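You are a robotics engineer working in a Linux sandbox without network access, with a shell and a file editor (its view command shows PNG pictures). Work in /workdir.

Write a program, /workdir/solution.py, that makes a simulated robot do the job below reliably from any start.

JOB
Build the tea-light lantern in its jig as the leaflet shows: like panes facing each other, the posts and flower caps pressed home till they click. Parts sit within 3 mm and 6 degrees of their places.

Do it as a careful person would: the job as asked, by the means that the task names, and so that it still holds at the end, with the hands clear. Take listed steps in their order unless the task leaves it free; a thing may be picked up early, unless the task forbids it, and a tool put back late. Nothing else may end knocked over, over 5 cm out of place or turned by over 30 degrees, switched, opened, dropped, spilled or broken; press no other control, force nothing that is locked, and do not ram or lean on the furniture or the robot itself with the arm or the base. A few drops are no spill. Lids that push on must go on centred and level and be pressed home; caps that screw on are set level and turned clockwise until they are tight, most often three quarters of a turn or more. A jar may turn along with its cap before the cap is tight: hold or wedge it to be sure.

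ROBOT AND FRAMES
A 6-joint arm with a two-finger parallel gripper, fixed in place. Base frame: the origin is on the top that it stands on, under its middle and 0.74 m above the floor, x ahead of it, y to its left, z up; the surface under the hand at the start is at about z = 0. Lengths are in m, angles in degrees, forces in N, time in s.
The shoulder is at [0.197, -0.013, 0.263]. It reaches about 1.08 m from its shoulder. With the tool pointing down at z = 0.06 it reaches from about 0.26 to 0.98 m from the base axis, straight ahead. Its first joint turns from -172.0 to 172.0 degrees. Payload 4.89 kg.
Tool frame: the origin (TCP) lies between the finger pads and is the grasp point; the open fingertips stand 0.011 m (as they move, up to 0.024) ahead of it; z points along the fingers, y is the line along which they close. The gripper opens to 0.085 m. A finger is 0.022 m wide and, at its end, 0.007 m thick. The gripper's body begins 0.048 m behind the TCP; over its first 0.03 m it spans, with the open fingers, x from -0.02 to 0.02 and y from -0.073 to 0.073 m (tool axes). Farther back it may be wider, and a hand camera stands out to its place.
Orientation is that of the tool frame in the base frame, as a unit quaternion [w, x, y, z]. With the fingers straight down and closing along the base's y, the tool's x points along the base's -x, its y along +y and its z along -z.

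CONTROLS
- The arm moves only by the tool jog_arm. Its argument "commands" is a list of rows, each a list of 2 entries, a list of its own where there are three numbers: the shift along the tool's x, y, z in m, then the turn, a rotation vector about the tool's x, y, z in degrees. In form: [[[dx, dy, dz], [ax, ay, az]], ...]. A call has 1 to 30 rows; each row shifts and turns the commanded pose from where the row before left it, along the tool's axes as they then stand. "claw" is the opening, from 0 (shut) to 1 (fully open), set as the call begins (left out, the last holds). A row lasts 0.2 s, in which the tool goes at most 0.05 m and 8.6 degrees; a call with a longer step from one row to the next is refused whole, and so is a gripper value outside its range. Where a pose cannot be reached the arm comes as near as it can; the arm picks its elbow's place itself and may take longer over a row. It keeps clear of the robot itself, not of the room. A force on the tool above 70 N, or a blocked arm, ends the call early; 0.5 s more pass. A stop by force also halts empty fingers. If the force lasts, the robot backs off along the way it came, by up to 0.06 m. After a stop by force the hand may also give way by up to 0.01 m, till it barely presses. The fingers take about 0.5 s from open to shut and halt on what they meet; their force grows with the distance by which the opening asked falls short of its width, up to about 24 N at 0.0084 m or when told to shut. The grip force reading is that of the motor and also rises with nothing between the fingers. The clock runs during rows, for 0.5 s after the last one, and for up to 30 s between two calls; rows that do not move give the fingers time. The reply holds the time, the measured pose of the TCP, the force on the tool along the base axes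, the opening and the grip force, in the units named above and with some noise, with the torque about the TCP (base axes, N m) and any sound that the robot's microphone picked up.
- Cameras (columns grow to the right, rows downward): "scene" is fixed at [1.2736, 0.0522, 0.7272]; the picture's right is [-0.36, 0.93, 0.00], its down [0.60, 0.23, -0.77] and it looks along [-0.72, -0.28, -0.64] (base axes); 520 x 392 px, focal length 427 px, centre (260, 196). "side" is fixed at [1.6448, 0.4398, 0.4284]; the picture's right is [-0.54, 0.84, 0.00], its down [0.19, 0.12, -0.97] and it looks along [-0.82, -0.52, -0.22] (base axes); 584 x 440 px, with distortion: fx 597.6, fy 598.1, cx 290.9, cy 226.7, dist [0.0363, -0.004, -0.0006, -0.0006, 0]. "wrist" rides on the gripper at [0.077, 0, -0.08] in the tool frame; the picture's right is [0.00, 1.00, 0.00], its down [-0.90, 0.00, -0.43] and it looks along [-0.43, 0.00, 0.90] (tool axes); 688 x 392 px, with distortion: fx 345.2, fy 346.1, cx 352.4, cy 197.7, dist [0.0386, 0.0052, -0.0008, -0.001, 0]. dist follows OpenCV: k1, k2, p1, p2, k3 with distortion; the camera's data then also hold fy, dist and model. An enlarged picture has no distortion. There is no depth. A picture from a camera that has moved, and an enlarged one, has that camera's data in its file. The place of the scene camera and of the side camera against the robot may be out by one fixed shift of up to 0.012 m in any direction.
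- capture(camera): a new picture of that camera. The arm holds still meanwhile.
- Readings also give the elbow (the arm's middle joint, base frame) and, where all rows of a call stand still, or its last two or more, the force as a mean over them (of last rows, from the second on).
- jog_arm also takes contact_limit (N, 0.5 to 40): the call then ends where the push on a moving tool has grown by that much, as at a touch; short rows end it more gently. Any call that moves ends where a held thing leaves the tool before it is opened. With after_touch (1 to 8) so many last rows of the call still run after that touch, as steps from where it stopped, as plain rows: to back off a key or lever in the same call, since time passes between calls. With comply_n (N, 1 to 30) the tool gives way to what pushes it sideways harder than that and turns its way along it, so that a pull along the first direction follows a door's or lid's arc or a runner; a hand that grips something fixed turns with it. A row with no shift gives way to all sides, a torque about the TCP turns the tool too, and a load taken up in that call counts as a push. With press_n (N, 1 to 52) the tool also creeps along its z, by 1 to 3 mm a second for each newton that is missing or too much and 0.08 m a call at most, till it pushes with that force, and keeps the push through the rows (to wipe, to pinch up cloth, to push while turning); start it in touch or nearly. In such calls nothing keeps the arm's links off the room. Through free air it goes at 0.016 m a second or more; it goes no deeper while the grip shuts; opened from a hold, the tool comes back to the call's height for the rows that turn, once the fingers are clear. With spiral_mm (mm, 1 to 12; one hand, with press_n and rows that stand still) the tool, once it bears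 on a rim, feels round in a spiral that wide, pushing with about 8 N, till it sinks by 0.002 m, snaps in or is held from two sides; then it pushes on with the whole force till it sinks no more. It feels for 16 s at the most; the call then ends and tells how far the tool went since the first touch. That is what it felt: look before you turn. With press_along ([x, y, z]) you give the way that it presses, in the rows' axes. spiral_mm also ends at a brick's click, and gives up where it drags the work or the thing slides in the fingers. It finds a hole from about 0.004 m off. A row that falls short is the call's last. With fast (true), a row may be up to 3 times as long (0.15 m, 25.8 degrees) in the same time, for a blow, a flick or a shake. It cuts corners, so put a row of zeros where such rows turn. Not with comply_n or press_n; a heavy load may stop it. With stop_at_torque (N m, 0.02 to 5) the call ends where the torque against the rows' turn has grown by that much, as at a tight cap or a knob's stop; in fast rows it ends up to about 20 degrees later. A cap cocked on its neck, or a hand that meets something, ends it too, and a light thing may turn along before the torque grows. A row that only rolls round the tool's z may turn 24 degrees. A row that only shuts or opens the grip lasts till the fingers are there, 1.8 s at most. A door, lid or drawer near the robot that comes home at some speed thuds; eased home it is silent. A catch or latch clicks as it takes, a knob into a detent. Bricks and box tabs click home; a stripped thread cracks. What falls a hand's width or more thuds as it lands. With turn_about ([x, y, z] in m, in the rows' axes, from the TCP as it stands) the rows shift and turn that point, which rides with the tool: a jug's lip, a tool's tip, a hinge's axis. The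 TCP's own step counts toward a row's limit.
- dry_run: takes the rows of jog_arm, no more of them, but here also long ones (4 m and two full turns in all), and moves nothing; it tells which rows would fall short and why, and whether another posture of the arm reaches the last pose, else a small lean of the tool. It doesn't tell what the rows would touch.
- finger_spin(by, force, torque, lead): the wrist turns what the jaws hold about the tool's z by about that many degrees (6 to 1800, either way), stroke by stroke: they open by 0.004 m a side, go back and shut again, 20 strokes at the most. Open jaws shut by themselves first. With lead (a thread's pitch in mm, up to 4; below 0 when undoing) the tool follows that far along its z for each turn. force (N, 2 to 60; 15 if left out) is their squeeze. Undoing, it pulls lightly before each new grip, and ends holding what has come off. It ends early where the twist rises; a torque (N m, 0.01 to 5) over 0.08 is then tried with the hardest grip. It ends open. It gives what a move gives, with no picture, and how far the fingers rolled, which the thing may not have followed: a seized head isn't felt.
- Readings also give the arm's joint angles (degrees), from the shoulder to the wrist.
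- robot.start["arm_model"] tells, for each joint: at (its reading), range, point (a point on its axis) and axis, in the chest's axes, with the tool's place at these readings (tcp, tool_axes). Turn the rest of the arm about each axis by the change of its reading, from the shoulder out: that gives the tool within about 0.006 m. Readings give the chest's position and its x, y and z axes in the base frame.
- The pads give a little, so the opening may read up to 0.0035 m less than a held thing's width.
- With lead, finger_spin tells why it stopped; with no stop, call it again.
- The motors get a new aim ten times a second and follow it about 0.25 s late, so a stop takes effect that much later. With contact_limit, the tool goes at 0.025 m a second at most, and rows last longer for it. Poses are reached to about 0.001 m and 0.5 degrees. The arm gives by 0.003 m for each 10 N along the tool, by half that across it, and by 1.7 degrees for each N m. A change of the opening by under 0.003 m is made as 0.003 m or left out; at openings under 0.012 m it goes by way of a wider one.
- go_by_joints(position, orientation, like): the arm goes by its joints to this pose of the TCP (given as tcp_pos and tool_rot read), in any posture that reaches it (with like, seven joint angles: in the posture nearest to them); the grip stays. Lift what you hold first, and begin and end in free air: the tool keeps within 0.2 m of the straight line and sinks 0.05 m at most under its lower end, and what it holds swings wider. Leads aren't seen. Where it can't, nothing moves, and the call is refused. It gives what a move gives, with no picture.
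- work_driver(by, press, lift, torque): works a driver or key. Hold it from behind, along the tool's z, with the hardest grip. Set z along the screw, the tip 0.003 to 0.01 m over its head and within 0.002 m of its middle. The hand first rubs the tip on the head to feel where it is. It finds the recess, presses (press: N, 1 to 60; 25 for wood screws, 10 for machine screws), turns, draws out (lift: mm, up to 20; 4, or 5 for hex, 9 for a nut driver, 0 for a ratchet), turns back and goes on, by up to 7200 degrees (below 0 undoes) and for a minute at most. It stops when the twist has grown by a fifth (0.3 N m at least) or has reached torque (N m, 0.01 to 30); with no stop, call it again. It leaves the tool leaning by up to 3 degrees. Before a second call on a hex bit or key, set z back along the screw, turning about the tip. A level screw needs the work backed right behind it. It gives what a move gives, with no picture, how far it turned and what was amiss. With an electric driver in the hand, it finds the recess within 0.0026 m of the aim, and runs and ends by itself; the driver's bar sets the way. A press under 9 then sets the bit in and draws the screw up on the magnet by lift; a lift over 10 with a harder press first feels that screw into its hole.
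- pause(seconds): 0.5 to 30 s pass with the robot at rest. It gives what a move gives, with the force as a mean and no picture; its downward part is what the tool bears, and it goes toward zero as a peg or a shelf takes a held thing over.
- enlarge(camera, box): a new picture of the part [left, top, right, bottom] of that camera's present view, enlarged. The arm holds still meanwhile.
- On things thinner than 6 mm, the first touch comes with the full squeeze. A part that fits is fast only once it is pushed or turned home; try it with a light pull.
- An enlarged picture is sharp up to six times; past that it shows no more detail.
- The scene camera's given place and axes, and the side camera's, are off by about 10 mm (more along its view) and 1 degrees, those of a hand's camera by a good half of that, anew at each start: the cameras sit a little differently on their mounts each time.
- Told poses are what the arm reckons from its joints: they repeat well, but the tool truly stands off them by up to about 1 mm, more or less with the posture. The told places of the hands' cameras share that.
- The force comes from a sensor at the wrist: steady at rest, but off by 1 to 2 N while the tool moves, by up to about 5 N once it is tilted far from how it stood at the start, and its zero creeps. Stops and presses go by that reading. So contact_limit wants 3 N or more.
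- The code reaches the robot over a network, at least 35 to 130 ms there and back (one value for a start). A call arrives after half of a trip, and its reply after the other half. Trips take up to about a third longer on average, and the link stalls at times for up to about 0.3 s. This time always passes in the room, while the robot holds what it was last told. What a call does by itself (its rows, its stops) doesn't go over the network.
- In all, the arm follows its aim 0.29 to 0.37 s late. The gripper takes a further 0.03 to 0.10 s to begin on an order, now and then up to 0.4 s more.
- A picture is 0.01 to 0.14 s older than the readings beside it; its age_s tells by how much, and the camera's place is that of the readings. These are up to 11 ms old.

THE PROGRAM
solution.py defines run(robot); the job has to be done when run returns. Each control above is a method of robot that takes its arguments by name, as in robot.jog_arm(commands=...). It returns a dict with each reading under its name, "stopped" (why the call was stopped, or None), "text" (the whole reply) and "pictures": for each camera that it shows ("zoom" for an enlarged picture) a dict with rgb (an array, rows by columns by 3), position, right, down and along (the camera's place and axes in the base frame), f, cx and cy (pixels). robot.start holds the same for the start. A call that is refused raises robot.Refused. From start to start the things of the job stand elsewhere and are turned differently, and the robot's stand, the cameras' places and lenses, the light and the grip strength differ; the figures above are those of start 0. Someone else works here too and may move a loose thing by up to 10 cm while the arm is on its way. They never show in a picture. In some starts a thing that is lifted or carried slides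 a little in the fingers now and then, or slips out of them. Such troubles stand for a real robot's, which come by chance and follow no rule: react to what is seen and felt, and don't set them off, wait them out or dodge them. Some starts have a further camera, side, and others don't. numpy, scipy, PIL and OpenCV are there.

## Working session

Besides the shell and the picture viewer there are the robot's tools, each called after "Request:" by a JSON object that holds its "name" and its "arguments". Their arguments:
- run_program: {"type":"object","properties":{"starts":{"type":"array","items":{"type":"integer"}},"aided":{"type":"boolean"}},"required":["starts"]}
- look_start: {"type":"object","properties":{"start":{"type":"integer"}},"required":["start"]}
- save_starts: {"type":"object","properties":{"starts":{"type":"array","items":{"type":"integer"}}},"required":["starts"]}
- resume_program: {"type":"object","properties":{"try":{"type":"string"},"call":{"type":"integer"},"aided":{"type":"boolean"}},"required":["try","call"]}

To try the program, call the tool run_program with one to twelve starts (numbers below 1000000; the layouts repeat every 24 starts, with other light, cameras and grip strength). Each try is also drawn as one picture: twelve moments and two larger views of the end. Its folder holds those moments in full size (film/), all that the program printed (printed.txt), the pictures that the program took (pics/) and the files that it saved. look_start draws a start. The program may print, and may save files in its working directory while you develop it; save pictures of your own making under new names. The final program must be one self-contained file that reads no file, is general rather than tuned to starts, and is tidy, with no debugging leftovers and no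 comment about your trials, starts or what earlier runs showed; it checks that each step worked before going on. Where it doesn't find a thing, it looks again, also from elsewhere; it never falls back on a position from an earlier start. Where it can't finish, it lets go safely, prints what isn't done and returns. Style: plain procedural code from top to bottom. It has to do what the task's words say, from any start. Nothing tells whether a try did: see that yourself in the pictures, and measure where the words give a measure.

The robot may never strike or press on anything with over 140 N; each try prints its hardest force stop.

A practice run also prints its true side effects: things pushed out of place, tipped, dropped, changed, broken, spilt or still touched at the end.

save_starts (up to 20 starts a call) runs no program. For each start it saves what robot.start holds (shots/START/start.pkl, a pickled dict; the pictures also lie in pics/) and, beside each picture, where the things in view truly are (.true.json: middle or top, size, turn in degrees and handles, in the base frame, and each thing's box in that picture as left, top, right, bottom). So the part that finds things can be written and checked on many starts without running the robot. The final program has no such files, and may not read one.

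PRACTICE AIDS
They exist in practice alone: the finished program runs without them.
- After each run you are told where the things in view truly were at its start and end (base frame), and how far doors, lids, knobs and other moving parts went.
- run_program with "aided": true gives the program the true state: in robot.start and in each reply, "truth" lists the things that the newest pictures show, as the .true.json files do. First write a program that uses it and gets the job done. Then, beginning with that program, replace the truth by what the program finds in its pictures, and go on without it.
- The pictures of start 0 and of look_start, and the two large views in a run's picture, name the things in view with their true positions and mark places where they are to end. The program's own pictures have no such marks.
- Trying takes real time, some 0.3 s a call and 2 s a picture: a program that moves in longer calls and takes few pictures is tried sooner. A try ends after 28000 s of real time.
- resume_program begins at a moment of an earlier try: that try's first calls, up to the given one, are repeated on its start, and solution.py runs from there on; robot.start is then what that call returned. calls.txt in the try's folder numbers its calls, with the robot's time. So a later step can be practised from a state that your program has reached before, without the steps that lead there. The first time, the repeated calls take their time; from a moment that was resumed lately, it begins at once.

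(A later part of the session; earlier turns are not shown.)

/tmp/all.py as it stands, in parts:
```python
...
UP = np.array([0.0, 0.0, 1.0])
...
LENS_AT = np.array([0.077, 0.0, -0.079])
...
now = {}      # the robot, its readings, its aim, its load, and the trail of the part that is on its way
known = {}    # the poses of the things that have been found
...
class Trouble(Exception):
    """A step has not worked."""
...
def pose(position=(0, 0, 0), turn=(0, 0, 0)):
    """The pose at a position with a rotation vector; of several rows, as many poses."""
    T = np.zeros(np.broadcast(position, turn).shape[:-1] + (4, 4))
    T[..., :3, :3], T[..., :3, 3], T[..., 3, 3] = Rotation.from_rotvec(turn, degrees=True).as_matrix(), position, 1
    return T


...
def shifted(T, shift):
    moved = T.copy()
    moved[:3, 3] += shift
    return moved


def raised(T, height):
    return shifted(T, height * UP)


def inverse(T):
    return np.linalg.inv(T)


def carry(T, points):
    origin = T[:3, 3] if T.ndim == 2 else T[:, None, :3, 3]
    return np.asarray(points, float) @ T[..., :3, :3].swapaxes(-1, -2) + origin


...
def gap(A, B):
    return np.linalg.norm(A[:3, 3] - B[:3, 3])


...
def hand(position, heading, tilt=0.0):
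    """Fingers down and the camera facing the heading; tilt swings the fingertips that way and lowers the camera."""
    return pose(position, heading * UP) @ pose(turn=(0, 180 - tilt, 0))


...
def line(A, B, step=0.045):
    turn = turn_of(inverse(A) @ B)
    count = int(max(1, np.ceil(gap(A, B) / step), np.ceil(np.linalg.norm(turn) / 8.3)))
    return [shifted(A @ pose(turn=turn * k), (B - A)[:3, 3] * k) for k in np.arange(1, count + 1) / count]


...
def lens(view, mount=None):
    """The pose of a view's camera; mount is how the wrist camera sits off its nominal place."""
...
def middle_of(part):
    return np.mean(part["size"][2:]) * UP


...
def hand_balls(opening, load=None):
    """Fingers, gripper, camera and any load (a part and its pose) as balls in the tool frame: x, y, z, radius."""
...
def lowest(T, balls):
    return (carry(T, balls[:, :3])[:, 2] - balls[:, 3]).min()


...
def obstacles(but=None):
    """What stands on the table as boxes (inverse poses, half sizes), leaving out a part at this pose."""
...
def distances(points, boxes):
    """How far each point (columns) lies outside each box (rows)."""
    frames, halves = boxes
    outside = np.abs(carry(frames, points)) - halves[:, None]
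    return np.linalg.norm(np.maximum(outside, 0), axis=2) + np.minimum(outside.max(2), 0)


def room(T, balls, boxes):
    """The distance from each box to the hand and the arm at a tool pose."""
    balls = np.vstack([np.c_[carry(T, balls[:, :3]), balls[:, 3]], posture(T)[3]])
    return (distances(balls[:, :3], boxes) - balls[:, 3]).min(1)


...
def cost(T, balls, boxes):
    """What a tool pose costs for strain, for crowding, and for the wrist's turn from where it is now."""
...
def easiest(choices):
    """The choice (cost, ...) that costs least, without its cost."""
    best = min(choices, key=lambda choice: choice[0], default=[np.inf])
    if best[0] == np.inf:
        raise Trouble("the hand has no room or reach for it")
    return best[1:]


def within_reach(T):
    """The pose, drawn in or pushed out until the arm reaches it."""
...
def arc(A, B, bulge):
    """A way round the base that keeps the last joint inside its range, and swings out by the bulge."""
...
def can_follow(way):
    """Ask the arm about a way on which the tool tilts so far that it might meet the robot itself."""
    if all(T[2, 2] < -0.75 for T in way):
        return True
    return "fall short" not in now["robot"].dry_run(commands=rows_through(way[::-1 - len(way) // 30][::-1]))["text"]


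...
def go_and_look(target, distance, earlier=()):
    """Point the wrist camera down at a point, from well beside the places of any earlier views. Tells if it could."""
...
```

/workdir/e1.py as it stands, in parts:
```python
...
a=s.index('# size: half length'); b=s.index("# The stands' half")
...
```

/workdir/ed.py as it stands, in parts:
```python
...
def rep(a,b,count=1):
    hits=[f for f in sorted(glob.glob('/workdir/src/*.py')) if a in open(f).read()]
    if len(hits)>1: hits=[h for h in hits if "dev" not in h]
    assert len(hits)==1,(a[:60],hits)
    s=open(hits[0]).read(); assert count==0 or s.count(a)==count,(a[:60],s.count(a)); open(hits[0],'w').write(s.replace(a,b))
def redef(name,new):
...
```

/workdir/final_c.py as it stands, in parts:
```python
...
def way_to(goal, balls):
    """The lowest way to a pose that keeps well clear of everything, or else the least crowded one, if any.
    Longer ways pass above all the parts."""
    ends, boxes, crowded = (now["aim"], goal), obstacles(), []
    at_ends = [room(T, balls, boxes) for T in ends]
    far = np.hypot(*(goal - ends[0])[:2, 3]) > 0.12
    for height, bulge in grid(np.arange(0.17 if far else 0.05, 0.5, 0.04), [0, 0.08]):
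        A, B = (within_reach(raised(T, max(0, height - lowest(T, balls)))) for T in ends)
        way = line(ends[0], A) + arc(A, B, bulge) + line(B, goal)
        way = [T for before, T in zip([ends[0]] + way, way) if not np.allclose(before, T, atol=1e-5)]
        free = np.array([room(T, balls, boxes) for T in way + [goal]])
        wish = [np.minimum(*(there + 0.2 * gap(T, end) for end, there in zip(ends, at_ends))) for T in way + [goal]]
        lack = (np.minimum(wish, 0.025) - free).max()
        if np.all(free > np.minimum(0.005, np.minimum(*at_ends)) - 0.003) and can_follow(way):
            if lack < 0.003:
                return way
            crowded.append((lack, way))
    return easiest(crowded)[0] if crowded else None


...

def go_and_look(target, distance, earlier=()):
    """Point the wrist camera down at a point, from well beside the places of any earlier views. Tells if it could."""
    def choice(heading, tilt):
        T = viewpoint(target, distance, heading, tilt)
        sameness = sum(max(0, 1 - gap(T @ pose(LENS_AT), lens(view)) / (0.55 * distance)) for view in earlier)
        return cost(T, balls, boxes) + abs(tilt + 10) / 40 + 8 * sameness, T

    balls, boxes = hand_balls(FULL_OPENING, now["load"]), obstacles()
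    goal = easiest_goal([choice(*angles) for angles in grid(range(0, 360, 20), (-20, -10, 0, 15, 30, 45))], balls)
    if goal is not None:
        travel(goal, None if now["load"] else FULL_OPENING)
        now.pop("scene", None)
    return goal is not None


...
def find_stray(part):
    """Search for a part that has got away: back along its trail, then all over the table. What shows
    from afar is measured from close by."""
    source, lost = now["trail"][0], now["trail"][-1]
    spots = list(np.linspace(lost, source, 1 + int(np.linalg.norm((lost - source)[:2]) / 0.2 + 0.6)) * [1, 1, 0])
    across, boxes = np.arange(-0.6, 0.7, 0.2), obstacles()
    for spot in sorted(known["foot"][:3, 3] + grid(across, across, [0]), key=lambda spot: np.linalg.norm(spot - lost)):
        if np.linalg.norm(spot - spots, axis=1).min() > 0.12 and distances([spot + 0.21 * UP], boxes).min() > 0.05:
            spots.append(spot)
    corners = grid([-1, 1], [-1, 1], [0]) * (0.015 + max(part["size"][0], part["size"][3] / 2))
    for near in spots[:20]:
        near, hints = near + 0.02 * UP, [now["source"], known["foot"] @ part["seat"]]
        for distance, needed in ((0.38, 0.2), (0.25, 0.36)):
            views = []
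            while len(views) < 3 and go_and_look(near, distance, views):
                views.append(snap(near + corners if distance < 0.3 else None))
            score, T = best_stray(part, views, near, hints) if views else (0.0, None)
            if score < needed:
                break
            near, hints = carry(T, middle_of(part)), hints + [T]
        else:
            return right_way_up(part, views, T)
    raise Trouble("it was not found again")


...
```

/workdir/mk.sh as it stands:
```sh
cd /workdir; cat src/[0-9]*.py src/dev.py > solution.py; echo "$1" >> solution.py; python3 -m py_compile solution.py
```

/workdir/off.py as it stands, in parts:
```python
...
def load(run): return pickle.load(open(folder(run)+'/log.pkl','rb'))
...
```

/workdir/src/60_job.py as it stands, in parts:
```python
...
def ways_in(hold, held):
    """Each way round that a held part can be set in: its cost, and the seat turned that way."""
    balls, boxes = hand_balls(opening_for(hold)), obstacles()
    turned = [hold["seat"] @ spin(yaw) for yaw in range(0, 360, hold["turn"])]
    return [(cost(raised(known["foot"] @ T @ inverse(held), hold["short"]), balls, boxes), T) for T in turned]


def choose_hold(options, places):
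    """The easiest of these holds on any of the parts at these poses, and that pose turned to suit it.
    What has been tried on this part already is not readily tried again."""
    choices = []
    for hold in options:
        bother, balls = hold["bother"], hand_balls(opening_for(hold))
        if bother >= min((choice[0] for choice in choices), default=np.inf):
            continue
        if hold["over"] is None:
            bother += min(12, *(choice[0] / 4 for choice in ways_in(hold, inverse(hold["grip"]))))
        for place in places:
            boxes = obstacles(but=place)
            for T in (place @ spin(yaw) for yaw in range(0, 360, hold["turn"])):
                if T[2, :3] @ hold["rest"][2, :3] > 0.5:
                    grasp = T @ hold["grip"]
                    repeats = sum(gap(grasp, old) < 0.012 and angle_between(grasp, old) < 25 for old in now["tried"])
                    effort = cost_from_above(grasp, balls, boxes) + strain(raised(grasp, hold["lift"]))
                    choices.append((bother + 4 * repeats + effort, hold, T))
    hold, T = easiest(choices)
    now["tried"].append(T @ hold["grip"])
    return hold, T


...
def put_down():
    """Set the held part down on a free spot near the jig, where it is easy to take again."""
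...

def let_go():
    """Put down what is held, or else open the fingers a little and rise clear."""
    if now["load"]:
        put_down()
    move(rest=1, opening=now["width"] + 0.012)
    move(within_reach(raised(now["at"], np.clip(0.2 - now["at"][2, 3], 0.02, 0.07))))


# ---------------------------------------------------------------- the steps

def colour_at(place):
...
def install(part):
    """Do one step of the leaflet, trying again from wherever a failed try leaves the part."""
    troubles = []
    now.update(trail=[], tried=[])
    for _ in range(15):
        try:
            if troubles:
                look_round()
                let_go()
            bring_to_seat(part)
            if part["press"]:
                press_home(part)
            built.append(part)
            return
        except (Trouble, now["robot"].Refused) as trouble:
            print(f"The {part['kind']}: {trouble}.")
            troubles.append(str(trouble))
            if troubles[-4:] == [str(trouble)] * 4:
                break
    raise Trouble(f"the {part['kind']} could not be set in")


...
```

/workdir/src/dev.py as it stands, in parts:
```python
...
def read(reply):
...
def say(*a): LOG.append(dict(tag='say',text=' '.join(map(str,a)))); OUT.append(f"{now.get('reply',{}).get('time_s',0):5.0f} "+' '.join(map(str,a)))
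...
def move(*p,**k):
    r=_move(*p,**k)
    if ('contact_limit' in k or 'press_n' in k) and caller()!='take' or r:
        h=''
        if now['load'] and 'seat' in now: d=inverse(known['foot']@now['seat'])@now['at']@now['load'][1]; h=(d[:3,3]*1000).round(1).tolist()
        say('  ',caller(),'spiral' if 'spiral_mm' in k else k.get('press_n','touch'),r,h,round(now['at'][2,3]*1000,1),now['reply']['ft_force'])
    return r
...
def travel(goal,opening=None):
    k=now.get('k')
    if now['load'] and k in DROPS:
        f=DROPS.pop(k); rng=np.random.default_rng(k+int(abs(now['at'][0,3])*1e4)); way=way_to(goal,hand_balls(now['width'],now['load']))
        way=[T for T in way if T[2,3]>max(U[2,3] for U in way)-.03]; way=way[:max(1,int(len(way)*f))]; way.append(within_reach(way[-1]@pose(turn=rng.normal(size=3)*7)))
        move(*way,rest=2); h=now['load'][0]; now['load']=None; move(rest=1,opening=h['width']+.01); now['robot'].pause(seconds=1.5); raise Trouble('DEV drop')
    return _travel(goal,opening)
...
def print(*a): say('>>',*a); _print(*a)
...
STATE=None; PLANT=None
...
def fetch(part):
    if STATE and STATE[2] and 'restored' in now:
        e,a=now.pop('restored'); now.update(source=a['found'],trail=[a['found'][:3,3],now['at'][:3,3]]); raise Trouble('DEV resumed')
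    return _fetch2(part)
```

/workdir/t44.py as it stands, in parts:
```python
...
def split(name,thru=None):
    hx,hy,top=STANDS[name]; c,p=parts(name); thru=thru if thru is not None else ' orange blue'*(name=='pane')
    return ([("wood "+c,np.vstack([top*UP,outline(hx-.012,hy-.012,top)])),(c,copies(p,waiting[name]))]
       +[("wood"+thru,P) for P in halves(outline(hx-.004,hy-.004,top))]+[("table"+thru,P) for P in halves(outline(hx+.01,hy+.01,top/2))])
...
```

View /workdir/pics/a.png

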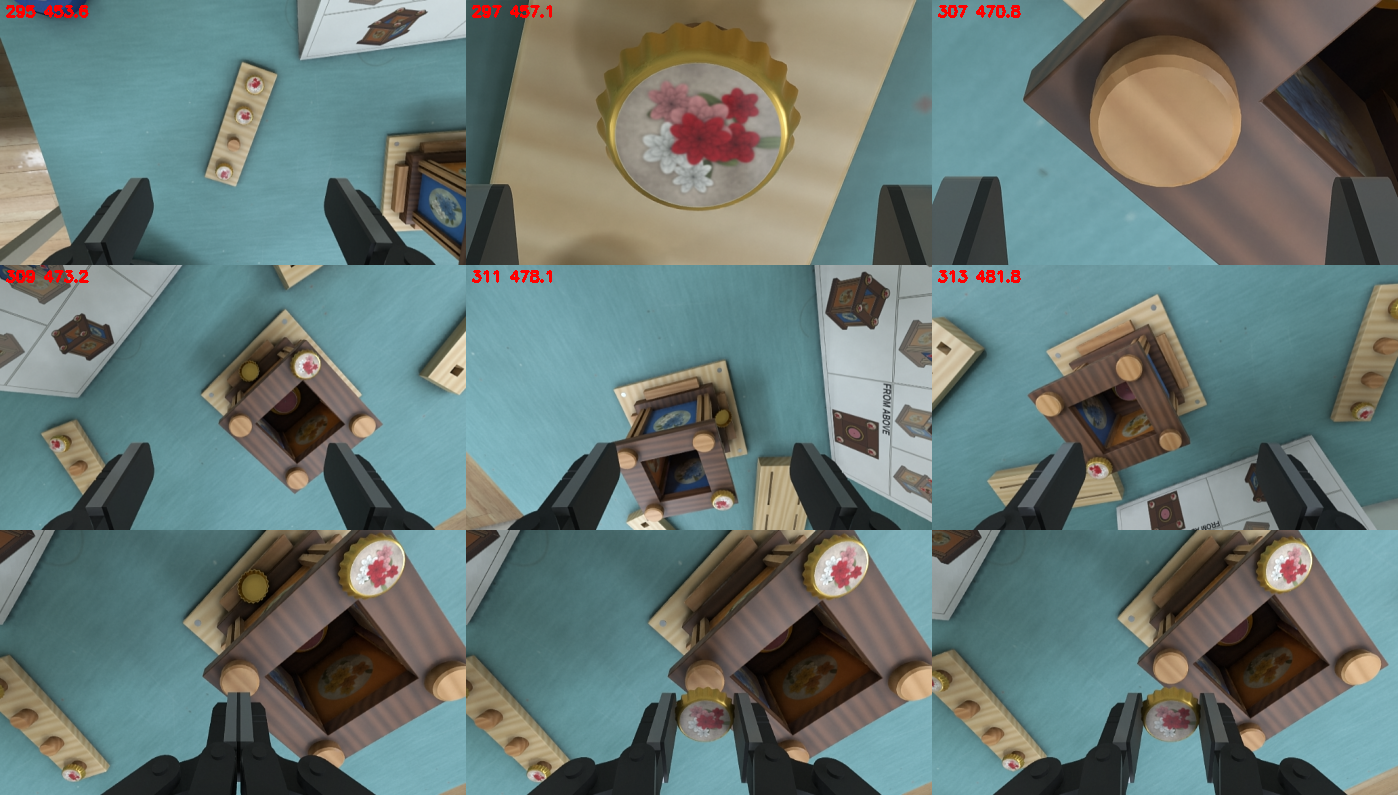

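```bash
cd /workdir; rm -rf src_v8; cp -r src src_v8; python3 - <<'E'
from ed import *
redef('cost_from_above','''
def is_clear(poses, balls, boxes, allowed):
    """Whether the hand keeps the allowed room from each box all along the straight lines between these poses."""
    points = np.array([carry(T, balls[:, :3]) for T in poses])
    sweeps = [np.linspace(a, b, 2 + int(np.abs(b - a).max() / 0.01)) for a, b in zip(points, points[1:])]
    free = distances(np.vstack(sweeps).reshape(-1, 3), boxes).reshape(len(allowed), -1, len(balls)) - balls[:, 3]
    return np.all(free.min((1, 2)) > allowed)


def way_out(T, balls, boxes):
    """A tool pose drawn back along the fingers until nothing overhangs the hand, if it can be."""
    allowed = np.minimum(0.006, room(T, balls, boxes)) - 0.001
    for back in (0, 0.025, 0.05, 0.075):
        there = T @ pose(-back * UP)
        if is_clear([T, there, raised(there, 0.13)], balls, boxes, allowed):
            return there
    return None


def cost_from_above(T, balls, boxes):
    """The cost of a tool pose that is reached from above."""
    total = cost(raised(T, 0.002), balls, boxes)
    out = way_out(raised(T, 0.002), balls, boxes) if total < np.inf else None
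    if out is None or min(room(within_reach(raised(out, z)), balls, boxes).min() for z in (0.05, 0.15)) < 0.002:
        return np.inf
    return total
''')
rep('''    at_ends = [room(T, balls, boxes) for T in ends]
''','''    at_ends = [room(T, balls, boxes) for T in ends]
    allowed = np.minimum(0.005, np.minimum(*at_ends)) - 0.003
    first, last = (T if out is None else out for T, out in ((T, way_out(T, balls, boxes)) for T in ends))
''')
rep('''lowest(T, balls)))) for T in ends)
        way = line(ends[0], A) + arc(A, B, bulge) + line(B, goal)
''','''lowest(T, balls)))) for T in (first, last))
        way = line(ends[0], first) + line(first, A) + arc(A, B, bulge) + line(B, last) + line(last, goal)
''')
rep('''        if np.all(free > np.minimum(0.005, np.minimum(*at_ends)) - 0.003) and can_follow(way):
''','''        if np.all(free > allowed) and is_clear([ends[0], *way, goal], balls, boxes, allowed) and can_follow(way):
''')
redef('let_go','''
def let_go():
    """Put down what is held, or else open the fingers a little and rise clear."""
    if now["load"]:
        put_down()
    move(rest=1, opening=now["width"] + 0.012)
    out = way_out(now["at"], hand_balls(now["width"]), obstacles())
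    if out is not None:
        move(out, within_reach(raised(out, np.clip(0.2 - out[2, 3], 0.02, 0.07))))
''')
rep('''        sameness = sum(max(0, 1 - gap(T @ pose(LENS_AT), lens(view)) / (0.55 * distance)) for view in earlier)
        return cost(T, balls, boxes) + abs(tilt + 10) / 40 + 8 * sameness, T
''','''        sameness = sum(max(0, 1 - gap(T @ pose(LENS_AT), lens(view)) / (0.55 * distance)) for view in earlier)
        hidden = distances(np.linspace(target, carry(T, LENS_AT), 40)[4:], boxes).min() < 0.008
        return cost(T, balls, boxes) + abs(tilt + 10) / 40 + 8 * sameness + 6 * (hidden and careful), T
''')
rep('def go_and_look(target, distance, earlier=()):','def go_and_look(target, distance, earlier=(), careful=False):')
rep('go_and_look(near, distance, views):','go_and_look(near, distance, views, True):')
s=open('src/dev.py').read()
s+='''
REDROP=[]
_set_in=set_in
def set_in():
    if not REDROP: return _set_in()
    x,y,z,*turn=REDROP.pop(0); h,held=now['load']; seat,=easiest(ways_in(*now['load'])); T=known['foot']@seat@inverse(held)
    c=carry(T@held,middle_of(h)); goal=shifted(T,carry(known['foot'],(x,y,z))-c)@pose(turn=turn or (0,0,0))
    travel(goal); now['load']=None; move(rest=1,opening=h['width']+.012); r=now['robot'].pause(seconds=1.5); r=now['robot'].capture(camera='scene'); r2=now['robot'].capture(camera='wrist')
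    say('NOTE DEV drop',x,y,z,[((carry(inverse(known['foot']),t['centre'])*1000).round().tolist(),t['tilt']) for t in r2['truth'] if now['kind'].split()[0] in t['name']])
    now['tried']=[]; now['ndrop']=now.get('ndrop',0)+1; raise Trouble('DEV drop %d'%now['ndrop'])
'''
s=s.replace("if STATE and STATE[2] and 'restored' in now:\n        e,a=now.pop('restored'); now.update(source=a['found'],trail=[a['found'][:3,3],now['at'][:3,3]]); raise Trouble('DEV resumed')","if STATE and STATE[2] and 'restored' in now:\n        e,a=now.pop('restored'); now.update(source=a['found'],trail=[a['found'][:3,3],now['at'][:3,3]],load=e['load'],clicked=False); return")
open('src/dev.py','w').write(s)
E
sed -i 's/for _ in range(15):/for _ in range(TRIES):/' src/60_job.py; grep -n TRIES src/*.py; sed -i 's/^TILTS = /TRIES = 15\nTILTS = /' src/60_job.py
bash mk.sh "STATE=('/workdir/runs/061_start150/log.pkl',12,True); ONLY=[12]; TRIES=30; REDROP=[(0.01,0.072,.19),(0.075,-0.02,.19,0,10,0),(-0.02,-0.068,.19),(-.072,0,.19)]"
```

```text
src/60_job.py:293:    for _ in range(TRIES):
```

Request:
{"name": "resume_program", "arguments": {"try": "060_start150", "call": 302, "aided": true}}

```text
start 150: the program ran to its end; ended at 2270 s after 739 calls; force stops 0; side effects: lantern cap on the floor; picture: runs/066_start150/film.png
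truly, at the start (base frame, m): brass cup middle [0.408, -0.417, 0.006], turned -55.0 degrees; pink tea light middle [0.271, -0.133, 0.008], turned -59.0 degrees; orange pane middle [0.801, -0.295, 0.054], turned -58.0 degrees; blue pane middle [0.861, -0.393, 0.054], turned -58.0 degrees; orange pane middle [0.91, -0.363, 0.054], turned -58.0 degrees; blue pane middle [0.849, -0.265, 0.054], turned -58.0 degrees; roof frame middle [0.453, -0.137, 0.011], turned -137.0 degrees; corner post middle [0.632, -0.52, 0.068], turned -28.0 degrees; corner post middle [0.68, -0.546, 0.068], turned -28.0 degrees; corner post middle [0.728, -0.572, 0.068], turned -28.0 degrees; corner post middle [0.777, -0.598, 0.068], turned -28.0 degrees; flower cap middle [0.364, 0.054, 0.026], turned -69.0 degrees; flower cap middle [0.412, 0.073, 0.026], turned -19.0 degrees; flower cap middle [0.46, 0.092, 0.026], turned 31.0 degrees; flower cap middle [0.509, 0.111, 0.026], turned 81.0 degrees; lantern foot middle [0.591, -0.258, 0.02], turned -45.0 degrees
truly, at the end (base frame, m): brass cup middle [0.591, -0.258, 0.033], turned -14.0 degrees; pink tea light middle [0.591, -0.258, 0.037], turned -77.0 degrees; orange pane middle [0.625, -0.225, 0.075], turned -45.0 degrees; blue pane middle [0.625, -0.292, 0.075], turned -135.0 degrees; orange pane middle [0.556, -0.292, 0.075], turned -45.0 degrees; blue pane middle [0.557, -0.225, 0.075], turned -135.0 degrees; roof frame middle [0.59, -0.258, 0.136], turned -135.0 degrees; corner post middle [0.591, -0.19, 0.075], turned -45.0 degrees; corner post middle [0.659, -0.258, 0.075], turned -45.0 degrees; corner post middle [0.523, -0.258, 0.075], turned -45.0 degrees; corner post middle [0.591, -0.326, 0.075], turned 45.0 degrees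; flower cap middle [0.364, 0.054, 0.026], turned -69.0 degrees; flower cap middle [0.658, -0.258, 0.144], turned -55.0 degrees; flower cap middle [1.047, -0.059, -0.737], turned 15.0 degrees; flower cap middle [0.509, 0.111, 0.026], turned 81.0 degrees
The cap: it slipped out of the fingers.
The cap: DEV drop 1.
The cap: it slipped out of the fingers.
The cap: it has to be put down and taken anew.
The cap: it has to be put down and taken anew.
The cap: DEV drop 2.
The cap: it was not found again.
The cap: it was not found again.
The cap: it was not found again.
The cap: it was not found again.
Stopped, as the cap could not be set in. Not done: cap, cap, cap.
```

```bash
cd /workdir; cut -c1-200 runs/066_start150/out.txt | head -70
```

```text
  464 cap 
  467   ! thud stopped in row 14: the held thing left the tool; the command [0.6403, -0.1753, 0.2036]
  467   DROP from [460.0, 92.0, 23.0]
  467     [([0.364, 0.054, 0.026], 0), ([0.658, -0.258, 0.144], 0), ([0.646, -0.166, 0.009], 21), ([0.509, 0.111, 0.026], 0)]
  467     [([0.364, 0.054, 0.026], 0), ([0.658, -0.258, 0.144], 0), ([0.646, -0.166, 0.009], 21), ([0.509, 0.111, 0.026], 0)]
  467 >> The cap: it slipped out of the fingers.
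  474   #2 is_seated [-1.0, 1.7, 0.0] [0.0, 0.0, -0.0] 0.28 
  485   NOTE #5 stray 3 views [640.0, -175.0] 0.58 [646.0, -166.0, 9.0] t 25 | true-est [-0.1, 0.1, 0.5] t21
  497   NOTE #8 stray 3 views [646.0, -166.0] 0.73 [646.0, -166.0, 9.0] t 22 | true-est [0.0, 0.3, -0.2] t21
  497   NOTE grip [ 645. -166.] tilt 0.0 low 0.0015 roll 119 stretch 0.55 room [ 4.  6. 13.]
  516   ! thud  [0.6286, -0.3255, 0.2109]
  516   DROP from [645.0, -166.0, 6.0]
  516     [([0.364, 0.054, 0.026], 0), ([0.658, -0.258, 0.144], 0), ([0.777, -0.348, 0.003], 0), ([0.509, 0.111, 0.026], 0)]
  516     [([0.364, 0.054, 0.026], 0), ([0.658, -0.258, 0.144], 0), ([0.777, -0.348, 0.003], 0), ([0.509, 0.111, 0.026], 0)]
  516 NOTE DEV drop 0.075 -0.02 0.19 [([-381.0, 60.0, 26.0], 0), ([48.0, 48.0, 144.0], 0), ([195.0, 68.0, 3.0], 0), ([-319.0, 203.0, 26.0], 0)]
  516 >> The cap: DEV drop 1.
  525   #11 is_seated [0.1, 1.0, 0.0] [0.0, 0.0, -0.0] 0.28 
  537   NOTE #14 stray 3 views [629.0, -326.0] 0.61 [777.0, -349.0, 3.0] t 2 | true-est [-0.6, 0.1, 0.3] t0
  554   NOTE #17 stray 3 views [777.0, -349.0] 0.75 [777.0, -348.0, 3.0] t 0 | true-est [0.3, 0.1, -0.0] t0
  554   NOTE grip [ 777. -348.] tilt 0.0 low 0.0015 roll 112 stretch 0.687 room [ 3. 14. 64.]
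  560   #18 approach [0.3, -0.1, 0.0] [0.0, -0.0, -0.0] 0.95 | true-est [-0.2, -0.3, -0.0] t0
  568   ! thud stopped in row 11: the held thing left the tool; the command [0.5464, -0.296, 0.2095]
  568   DROP from [777.0, -348.0, 0.0]
  568     [([0.364, 0.054, 0.026], 0), ([0.658, -0.258, 0.144], 0), ([0.746, -0.272, 0.013], 129), ([0.509, 0.111, 0.026], 0)]
  568     [([0.364, 0.054, 0.026], 0), ([0.658, -0.258, 0.144], 0), ([0.746, -0.272, 0.013], 129), ([0.509, 0.111, 0.026], 0)]
  568 >> The cap: it slipped out of the fingers.
  575   #21 is_seated [-1.1, 1.8, 0.0] [0.0, 0.0, -0.0] 0.28 
  588   NOTE #24 stray 3 views [546.0, -296.0] 0.17 [599.0, -231.0, 121.0] t 164 | true-est [-61.0, 1.6, -32.4] t0
  604   NOTE #27 stray 3 views [777.0, -348.0] 0.79 [746.0, -272.0, 12.0] t 130 | true-est [-0.2, -1.2, -0.4] t129
  618   NOTE #30 stray 3 views [746.0, -272.0] 0.70 [746.0, -272.0, 11.0] t 138 | true-est [-0.3, -1.1, -2.1] t129
  618   NOTE grip [ 745. -273.] tilt -65.0 low 0.001 roll -46 stretch 0.721 room [ 8.  8. 10.]
  632 >> The cap: it has to be put down and taken anew.
  641    put_down touch False [136.9, -303.9, -100.6] 45.1 [3.0, 1.3, -0.5]
  650   #31 is_seated [-2.8, -0.3, 0.0] [0.0, 0.0, -0.0] 1.00 
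  663   NOTE #34 stray 3 views [455.0, -492.0] 0.49 [407.0, -511.0, 2.0] t 160 | true-est [-1.7, 0.7, -1.4] t180
  677   NOTE #37 stray 3 views [407.0, -511.0] 0.63 [406.0, -513.0, 4.0] t 179 | true-est [-0.0, -0.4, 0.6] t180
  677   NOTE grip [ 406. -513.] tilt -65.0 low 0.001 roll -19 stretch 0.746 room [  3.  42. 126.]
  690 >> The cap: it has to be put down and taken anew.
  699    put_down touch False [136.8, -303.7, -100.7] 45.0 [2.7, 1.0, -0.5]
  708   #38 is_seated [-2.6, 0.0, 0.0] [0.0, 0.0, -0.0] 0.95 
  721   NOTE #41 stray 3 views [456.0, -492.0] 0.75 [444.0, -489.0, 2.0] t 3 | true-est [0.5, 0.0, 0.6] t0
  735   NOTE #44 stray 3 views [444.0, -489.0] 0.80 [444.0, -489.0, 3.0] t 0 | true-est [-0.3, -0.0, -0.2] t0
  735   NOTE grip [ 444. -489.] tilt 0.0 low 0.0015 roll -73 stretch 0.508 room [  3. 130. 140.]
  741   #45 approach [0.1, -0.3, 0.0] [-0.0, 0.0, -0.0] 0.82 | true-est [0.1, 0.5, -0.2] t0
  753   ! thud  [0.5394, -0.2059, 0.2115]
  753   DROP from [444.0, -489.0, 0.0]
  753     [([0.364, 0.054, 0.026], 0), ([0.658, -0.258, 0.144], 0), ([0.974, -0.456, -0.721], 102), ([0.509, 0.111, 0.026], 0)]
  753     [([0.364, 0.054, 0.026], 0), ([0.658, -0.258, 0.144], 0), ([1.015, -0.397, -0.723], 101), ([0.509, 0.111, 0.026], 0)]
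  753 NOTE DEV drop -0.072 0 0.19 [([-381.0, 60.0, 26.0], 0), ([48.0, 48.0, 144.0], 0), ([182.0, 463.0, -737.0], 0), ([-319.0, 203.0, 26.0], 0)]
  753 >> The cap: DEV drop 2.
  762   #48 is_seated [-2.7, 0.2, 0.0] [0.0, 0.0, -0.0] 0.88 
  772   NOTE #51 stray 3 views [540.0, -206.0] 0.13 [618.0, -217.0, 27.0] t 135 | true-est [30.0, 92.5, -86.3] t0
  787   NOTE #54 stray 3 views [492.0, -348.0] 0.20 [620.0, -237.0, 80.0] t 153 | true-est [-11.8, 59.6, -47.3] t0
  802   NOTE #57 stray 3 views [444.0, -489.0] 0.14 [570.0, -322.0, 96.0] t 147 | true-est [79.6, -38.2, -79.2] t0
  818   NOTE #60 stray 3 views [591.0, -58.0] 0.16 [651.0, -246.0, 39.0] t 100 | true-est [69.2, -78.1, -16.2] t0
  832   NOTE #63 stray 3 views [391.0, -258.0] 0.11 [549.0, -290.0, 35.0] t 103 | true-est [-52.2, 124.9, 79.5] t0
  847   NOTE #66 stray 3 views [391.0, -58.0] 0.20 [361.0, 45.0, 36.0] t 89 | true-est [6.0, -7.8, 9.7] t0
  863   NOTE #69 stray 3 views [361.0, 45.0] 0.14 [355.0, 58.0, 16.0] t 115 | true-est [1.3, -5.6, -13.2] t0
  879   NOTE #72 stray 3 views [791.0, -258.0] 0.15 [823.0, -122.0, 47.0] t 23 | true-est [165.0, 130.4, 103.9] t0
  894   NOTE #75 stray 3 views [591.0, -458.0] 0.07 [573.0, -303.0, 28.0] t 147 | true-est [-26.4, -28.5, -145.7] t0
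  911   NOTE #78 stray 3 views [191.0, -258.0] 0.03 [184.0, -394.0, 143.0] t 47 | true-est [-426.5, 193.3, 156.4] t0
  926   NOTE #81 stray 3 views [791.0, -458.0] 0.07 [670.0, -559.0, 26.0] t 143 | true-est [224.2, 227.2, 53.8] t0
  943   NOTE #84 stray 3 views [391.0, 142.0] 0.17 [360.0, 69.0, 29.0] t 117 | true-est [2.6, 10.7, -11.4] t0
  960   NOTE #87 stray 3 views [191.0, -58.0] 0.10 [369.0, 47.0, -1.0] t 146 | true-est [10.8, 17.8, -19.1] t0
  976   NOTE #90 stray 3 views [191.0, -458.0] 0.07 [226.0, -570.0, 103.0] t 47 | true-est [113.4, 515.0, 87.6] t0
  993   NOTE #93 stray 3 views [591.0, -658.0] 0.05 [488.0, -778.0, 149.0] t 56 | true-est [500.4, 79.0, -205.4] t0
 1008   NOTE #96 stray 3 views [391.0, -658.0] 0.06 [414.0, -720.0, 149.0] t 52 | true-est [-517.2, 40.2, -60.6] t0
 1033   NOTE #99 stray 3 views [191.0, 142.0] 0.17 [353.0, 62.0, 29.0] t 118 | true-est [3.8, -8.5, -10.7] t0
 1058   NOTE #102 stray 3 views [991.0, -458.0] 0.07 [802.0, -595.0, 22.0] t 131 | true-est [321.5, 179.0, 115.5] t0
 1071   NOTE #105 stray 3 views [791.0, -658.0] 0.03 [599.0, -836.0, 71.0] t 126 | true-est [33.5, -527.7, -251.3] t0
```

```bash
cd /workdir; python3 - <<'E'
s=open('src/dev.py').read()
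s=s.replace("x,y,z,*turn=REDROP.pop(0);","x,y,z,*turn=REDROP[0];")
s=s.replace("""goal=shifted(T,carry(known['foot'],(x,y,z))-c)@pose(turn=turn or (0,0,0))
    travel(goal);""","""goal=shifted(T,carry(known['foot'],(x,y,z))-c)@pose(turn=turn if len(turn)==3 else (0,0,0))
    if len(turn)==1:
        n=np.array([np.sign(x)*(abs(x)>abs(y)),np.sign(y)*(abs(y)>=abs(x)),0])@known['foot'][:3,:3].T; hd=np.degrees(np.arctan2(-n[1],-n[0])); T=hand((0,0,0),hd+180*(turn[0]<0),turn[0])
        goal=shifted(T,carry(known['foot'],(x,y,z))-carry(T@held,middle_of(h)))
    try: travel(goal)
    except Trouble as t:
        if 'slipped' not in str(t): REDROP.pop(0); say('NOTE plant failed',t); return set_in()
        raise
    REDROP.pop(0);""")
s+='''
_find_stray=find_stray
def find_stray(part):
    now['nspots']=0; return _find_stray(part)
_best2=best_stray
def best_stray(*a):
    now['nspots']+=1
    if now['nspots']>MAXSPOTS: raise KeyError('dev: search given up')
    return _best2(*a)
MAXSPOTS=7
'''
open('src/dev.py','w').write(s)
E
python3 - <<'E'
import pickle,numpy as np
L=pickle.load(open('/workdir/runs/061_start150/log.pkl','rb')); print(L[-1]['known']['foot'].round(3))
E
bash mk.sh "STATE=('/workdir/runs/061_start150/log.pkl',12,True); ONLY=[12]; TRIES=30; REDROP=[(-0.008,0.071,.045,35),(-0.07,0.0,.045,35),(0.0,-0.072,.05,35)]"
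```

```text
[[ 0.705  0.709  0.     0.591]
 [-0.709  0.705  0.    -0.259]
 [ 0.     0.     1.     0.   ]
 [ 0.     0.     0.     1.   ]]
```

Request:
{"name": "resume_program", "arguments": {"try": "060_start150", "call": 302, "aided": true}}

```text
start 150: the program ran to its end; ended at 890 s after 248 calls; force stops 0; side effects: none; picture: runs/067_start150/film.png
truly, at the start (base frame, m): brass cup middle [0.408, -0.417, 0.006], turned -55.0 degrees; pink tea light middle [0.271, -0.133, 0.008], turned -59.0 degrees; orange pane middle [0.801, -0.295, 0.054], turned -58.0 degrees; blue pane middle [0.861, -0.393, 0.054], turned -58.0 degrees; orange pane middle [0.91, -0.363, 0.054], turned -58.0 degrees; blue pane middle [0.849, -0.265, 0.054], turned -58.0 degrees; roof frame middle [0.453, -0.137, 0.011], turned -137.0 degrees; corner post middle [0.632, -0.52, 0.068], turned -28.0 degrees; corner post middle [0.68, -0.546, 0.068], turned -28.0 degrees; corner post middle [0.728, -0.572, 0.068], turned -28.0 degrees; corner post middle [0.777, -0.598, 0.068], turned -28.0 degrees; flower cap middle [0.364, 0.054, 0.026], turned -69.0 degrees; flower cap middle [0.412, 0.073, 0.026], turned -19.0 degrees; flower cap middle [0.46, 0.092, 0.026], turned 31.0 degrees; flower cap middle [0.509, 0.111, 0.026], turned 81.0 degrees; lantern foot middle [0.591, -0.258, 0.02], turned -45.0 degrees
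truly, at the end (base frame, m): brass cup middle [0.591, -0.259, 0.033], turned -14.0 degrees; pink tea light middle [0.591, -0.258, 0.037], turned -77.0 degrees; orange pane middle [0.625, -0.226, 0.075], turned -45.0 degrees; blue pane middle [0.625, -0.292, 0.075], turned -135.0 degrees; orange pane middle [0.556, -0.293, 0.075], turned -45.0 degrees; blue pane middle [0.557, -0.225, 0.075], turned -135.0 degrees; roof frame middle [0.59, -0.259, 0.136], turned -135.0 degrees; corner post middle [0.591, -0.191, 0.075], turned -45.0 degrees; corner post middle [0.658, -0.259, 0.075], turned -45.0 degrees; corner post middle [0.523, -0.259, 0.075], turned -45.0 degrees; corner post middle [0.59, -0.327, 0.075], turned 45.0 degrees; flower cap middle [0.364, 0.054, 0.026], turned -69.0 degrees; flower cap middle [0.658, -0.259, 0.144], turned -55.0 degrees; flower cap middle [0.59, -0.191, 0.144], turned 11.0 degrees; flower cap middle [0.509, 0.111, 0.026], turned 81.0 degrees; lantern foot middle [0.591, -0.259, 0.02], turned -45.0 degrees
The cap: DEV drop 1.
The cap: the fingers did not close on it.
The cap: DEV drop 2.
The cap: it has to be put down and taken anew.
The cap: it has to be put down and taken anew.
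The cap: it has to be put down and taken anew.
The cap: DEV drop 3.
The lantern is built.
```

```bash
cd /workdir; cut -c1-200 runs/067_start150/out.txt | grep -v -E '^ +[0-9]+     \[' | head -70
```

```text
  464 cap 
  471 NOTE DEV drop -0.008 0.071 0.045 [([-381.0, 60.0, 26.0], 0), ([48.0, 48.0, 144.0], 0), ([-8.0, 67.0, 30.0], 23), ([-319.0, 203.0, 26.0], 0)]
  471 >> The cap: DEV drop 1.
  480   #0 is_seated [0.0, 1.3, 0.0] [0.0, 0.0, -0.0] 0.25 
  489   NOTE #3 stray 3 views [641.0, -196.0] 0.38 [633.0, -205.0, 30.0] t 23 | true-est [-0.9, 0.1, -0.3] t23
  504   NOTE #6 stray 3 views [633.0, -205.0] 0.68 [632.0, -205.0, 30.0] t 23 | true-est [-0.4, 0.2, -0.1] t23
  504   NOTE grip [ 632. -206.] tilt 10.0 low 0.0015 roll 124 stretch 0.573 room [3. 3. 5.]
  515 >> The cap: the fingers did not close on it.
  521   #7 is_seated [-1.2, 1.9, 0.0] [0.0, 0.0, -0.0] 0.33 
  531   NOTE #10 stray 3 views [632.0, -206.0] 0.37 [632.0, -208.0, 31.0] t 8 | true-est [-0.4, -0.5, -0.9] t7
  546   NOTE #13 stray 3 views [632.0, -208.0] 0.60 [632.0, -209.0, 30.0] t 7 | true-est [-0.1, 0.3, -0.4] t7
  546   NOTE grip [ 632. -209.] tilt -40.0 low 0.0015 roll -53 stretch 0.603 room [2. 3. 4.]
  580 NOTE DEV drop -0.07 0.0 0.045 [([-381.0, 60.0, 26.0], 0), ([48.0, 48.0, 144.0], 0), ([-104.0, 3.0, 8.0], 156), ([-319.0, 203.0, 26.0], 0)]
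  580 >> The cap: DEV drop 2.
  588   #14 is_seated [-2.6, -1.0, 0.0] [0.0, 0.0, -0.0] 0.82 
  602   NOTE #17 stray 3 views [526.0, -193.0] 0.58 [518.0, -182.0, 9.0] t 160 | true-est [-0.5, 0.3, 0.7] t156
  616   NOTE #20 stray 3 views [518.0, -182.0] 0.45 [519.0, -181.0, 6.0] t 166 | true-est [1.0, -0.0, -2.5] t156
  616   NOTE grip [ 519. -181.] tilt 0.0 low 0.001 roll 13 stretch 0.315 room [-1.  2. 10.]
  628    take touch True  27.6 [1.3, 0.9, 1.3]
  632 >> The cap: it has to be put down and taken anew.
  643    put_down touch True [-87.3, -282.3, -136.2] 26.3 [0.2, 0.3, 0.2]
  652   #21 is_seated [-1.4, -2.5, 0.0] [0.0, 0.0, 0.0] 0.38 
  664   NOTE #24 stray 3 views [330.0, -328.0] 0.58 [329.0, -329.0, 4.0] t 178 | true-est [0.1, 0.5, 0.7] t180
  679   NOTE #27 stray 3 views [329.0, -329.0] 0.50 [329.0, -329.0, 4.0] t 175 | true-est [-0.5, 0.1, 1.1] t180
  679   NOTE grip [ 329. -329.] tilt -65.0 low 0.001 roll 8 stretch 0.542 room [  4. 120. 147.]
  693 >> The cap: it has to be put down and taken anew.
  703    put_down touch False [137.4, -314.3, -99.7] 45.9 [2.8, 0.4, -1.2]
  712   #28 is_seated [-2.9, -0.7, 0.0] [0.0, 0.0, 0.0] 1.00 
  724   NOTE #31 stray 3 views [456.0, -492.0] 0.68 [486.0, -539.0, 5.0] t 173 | true-est [0.3, 0.3, 1.8] t180
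  739   NOTE #34 stray 3 views [486.0, -539.0] 0.48 [486.0, -539.0, 4.0] t 178 | true-est [0.0, 0.4, 0.6] t180
  739   NOTE grip [ 486. -539.] tilt -65.0 low 0.001 roll 17 stretch 0.77 room [  3.  78. 168.]
  753 >> The cap: it has to be put down and taken anew.
  764    put_down touch False [62.2, -332.4, -100.1] 45.6 [1.7, -0.1, -1.2]
  772   #35 is_seated [-0.8, 0.8, 0.0] [0.0, 0.0, 0.0] 0.30 
  784   NOTE #38 stray 3 views [400.0, -449.0] 0.74 [400.0, -436.0, 2.0] t 3 | true-est [-0.3, 0.3, 1.4] t0
  799   NOTE #41 stray 3 views [400.0, -436.0] 0.85 [400.0, -436.0, 3.0] t 1 | true-est [-0.3, 0.1, -0.5] t0
  799   NOTE grip [ 400. -436.] tilt 0.0 low 0.0015 roll 81 stretch 0.432 room [  3.  90. 103.]
  806   #42 approach [-0.2, 0.0, 0.0] [0.0, -0.0, -0.0] 0.95 | true-est [-0.0, -0.1, -0.5] t0
  823 NOTE DEV drop 0.0 -0.072 0.05 [([-381.0, 60.0, 26.0], 0), ([48.0, 48.0, 144.0], 0), ([5.0, -101.0, 10.0], 26), ([-319.0, 203.0, 26.0], 0)]
  823 >> The cap: DEV drop 3.
  831   #43 is_seated [-3.1, 0.5, 0.0] [0.0, 0.0, -0.0] 0.95 
  842   NOTE #46 stray 3 views [531.0, -318.0] 0.83 [524.0, -333.0, 9.0] t 27 | true-est [0.7, -0.5, 1.2] t26
  855   NOTE #49 stray 3 views [524.0, -333.0] 0.84 [523.0, -333.0, 10.0] t 26 | true-est [-0.2, -0.1, 0.5] t26
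  855   NOTE grip [ 524. -332.] tilt 0.0 low 0.0015 roll -106 stretch 0.447 room [ 4.  6. 10.]
  872   #50 measure_load [0.0, -0.1, 0.4] [0.3, 0.8, -0.0] 1.00 | true-est [-0.0, -0.1, -0.1] t0
  872   #51 measure_lantern [0.1, -0.8, 0.0] [0.0, 0.0, 0.1] 0.65 
  876    set_in touch True [0.5, -0.3, 1.9] 167.1 [-0.4, 1.1, 0.9]
  881   #52 is_seated [0.2, -0.3, 0.0] [0.0, 0.0, 0.0] 1.00 
  884    press_home touch True  172.4 [0.0, 0.1, 1.4]
  886   ! snap  [0.5906, -0.1906, 0.1712]
  886    press_home 20 False  171.2 [-4.3, 3.2, 16.8]
  888 >> The lantern is built.
cpu 79
```

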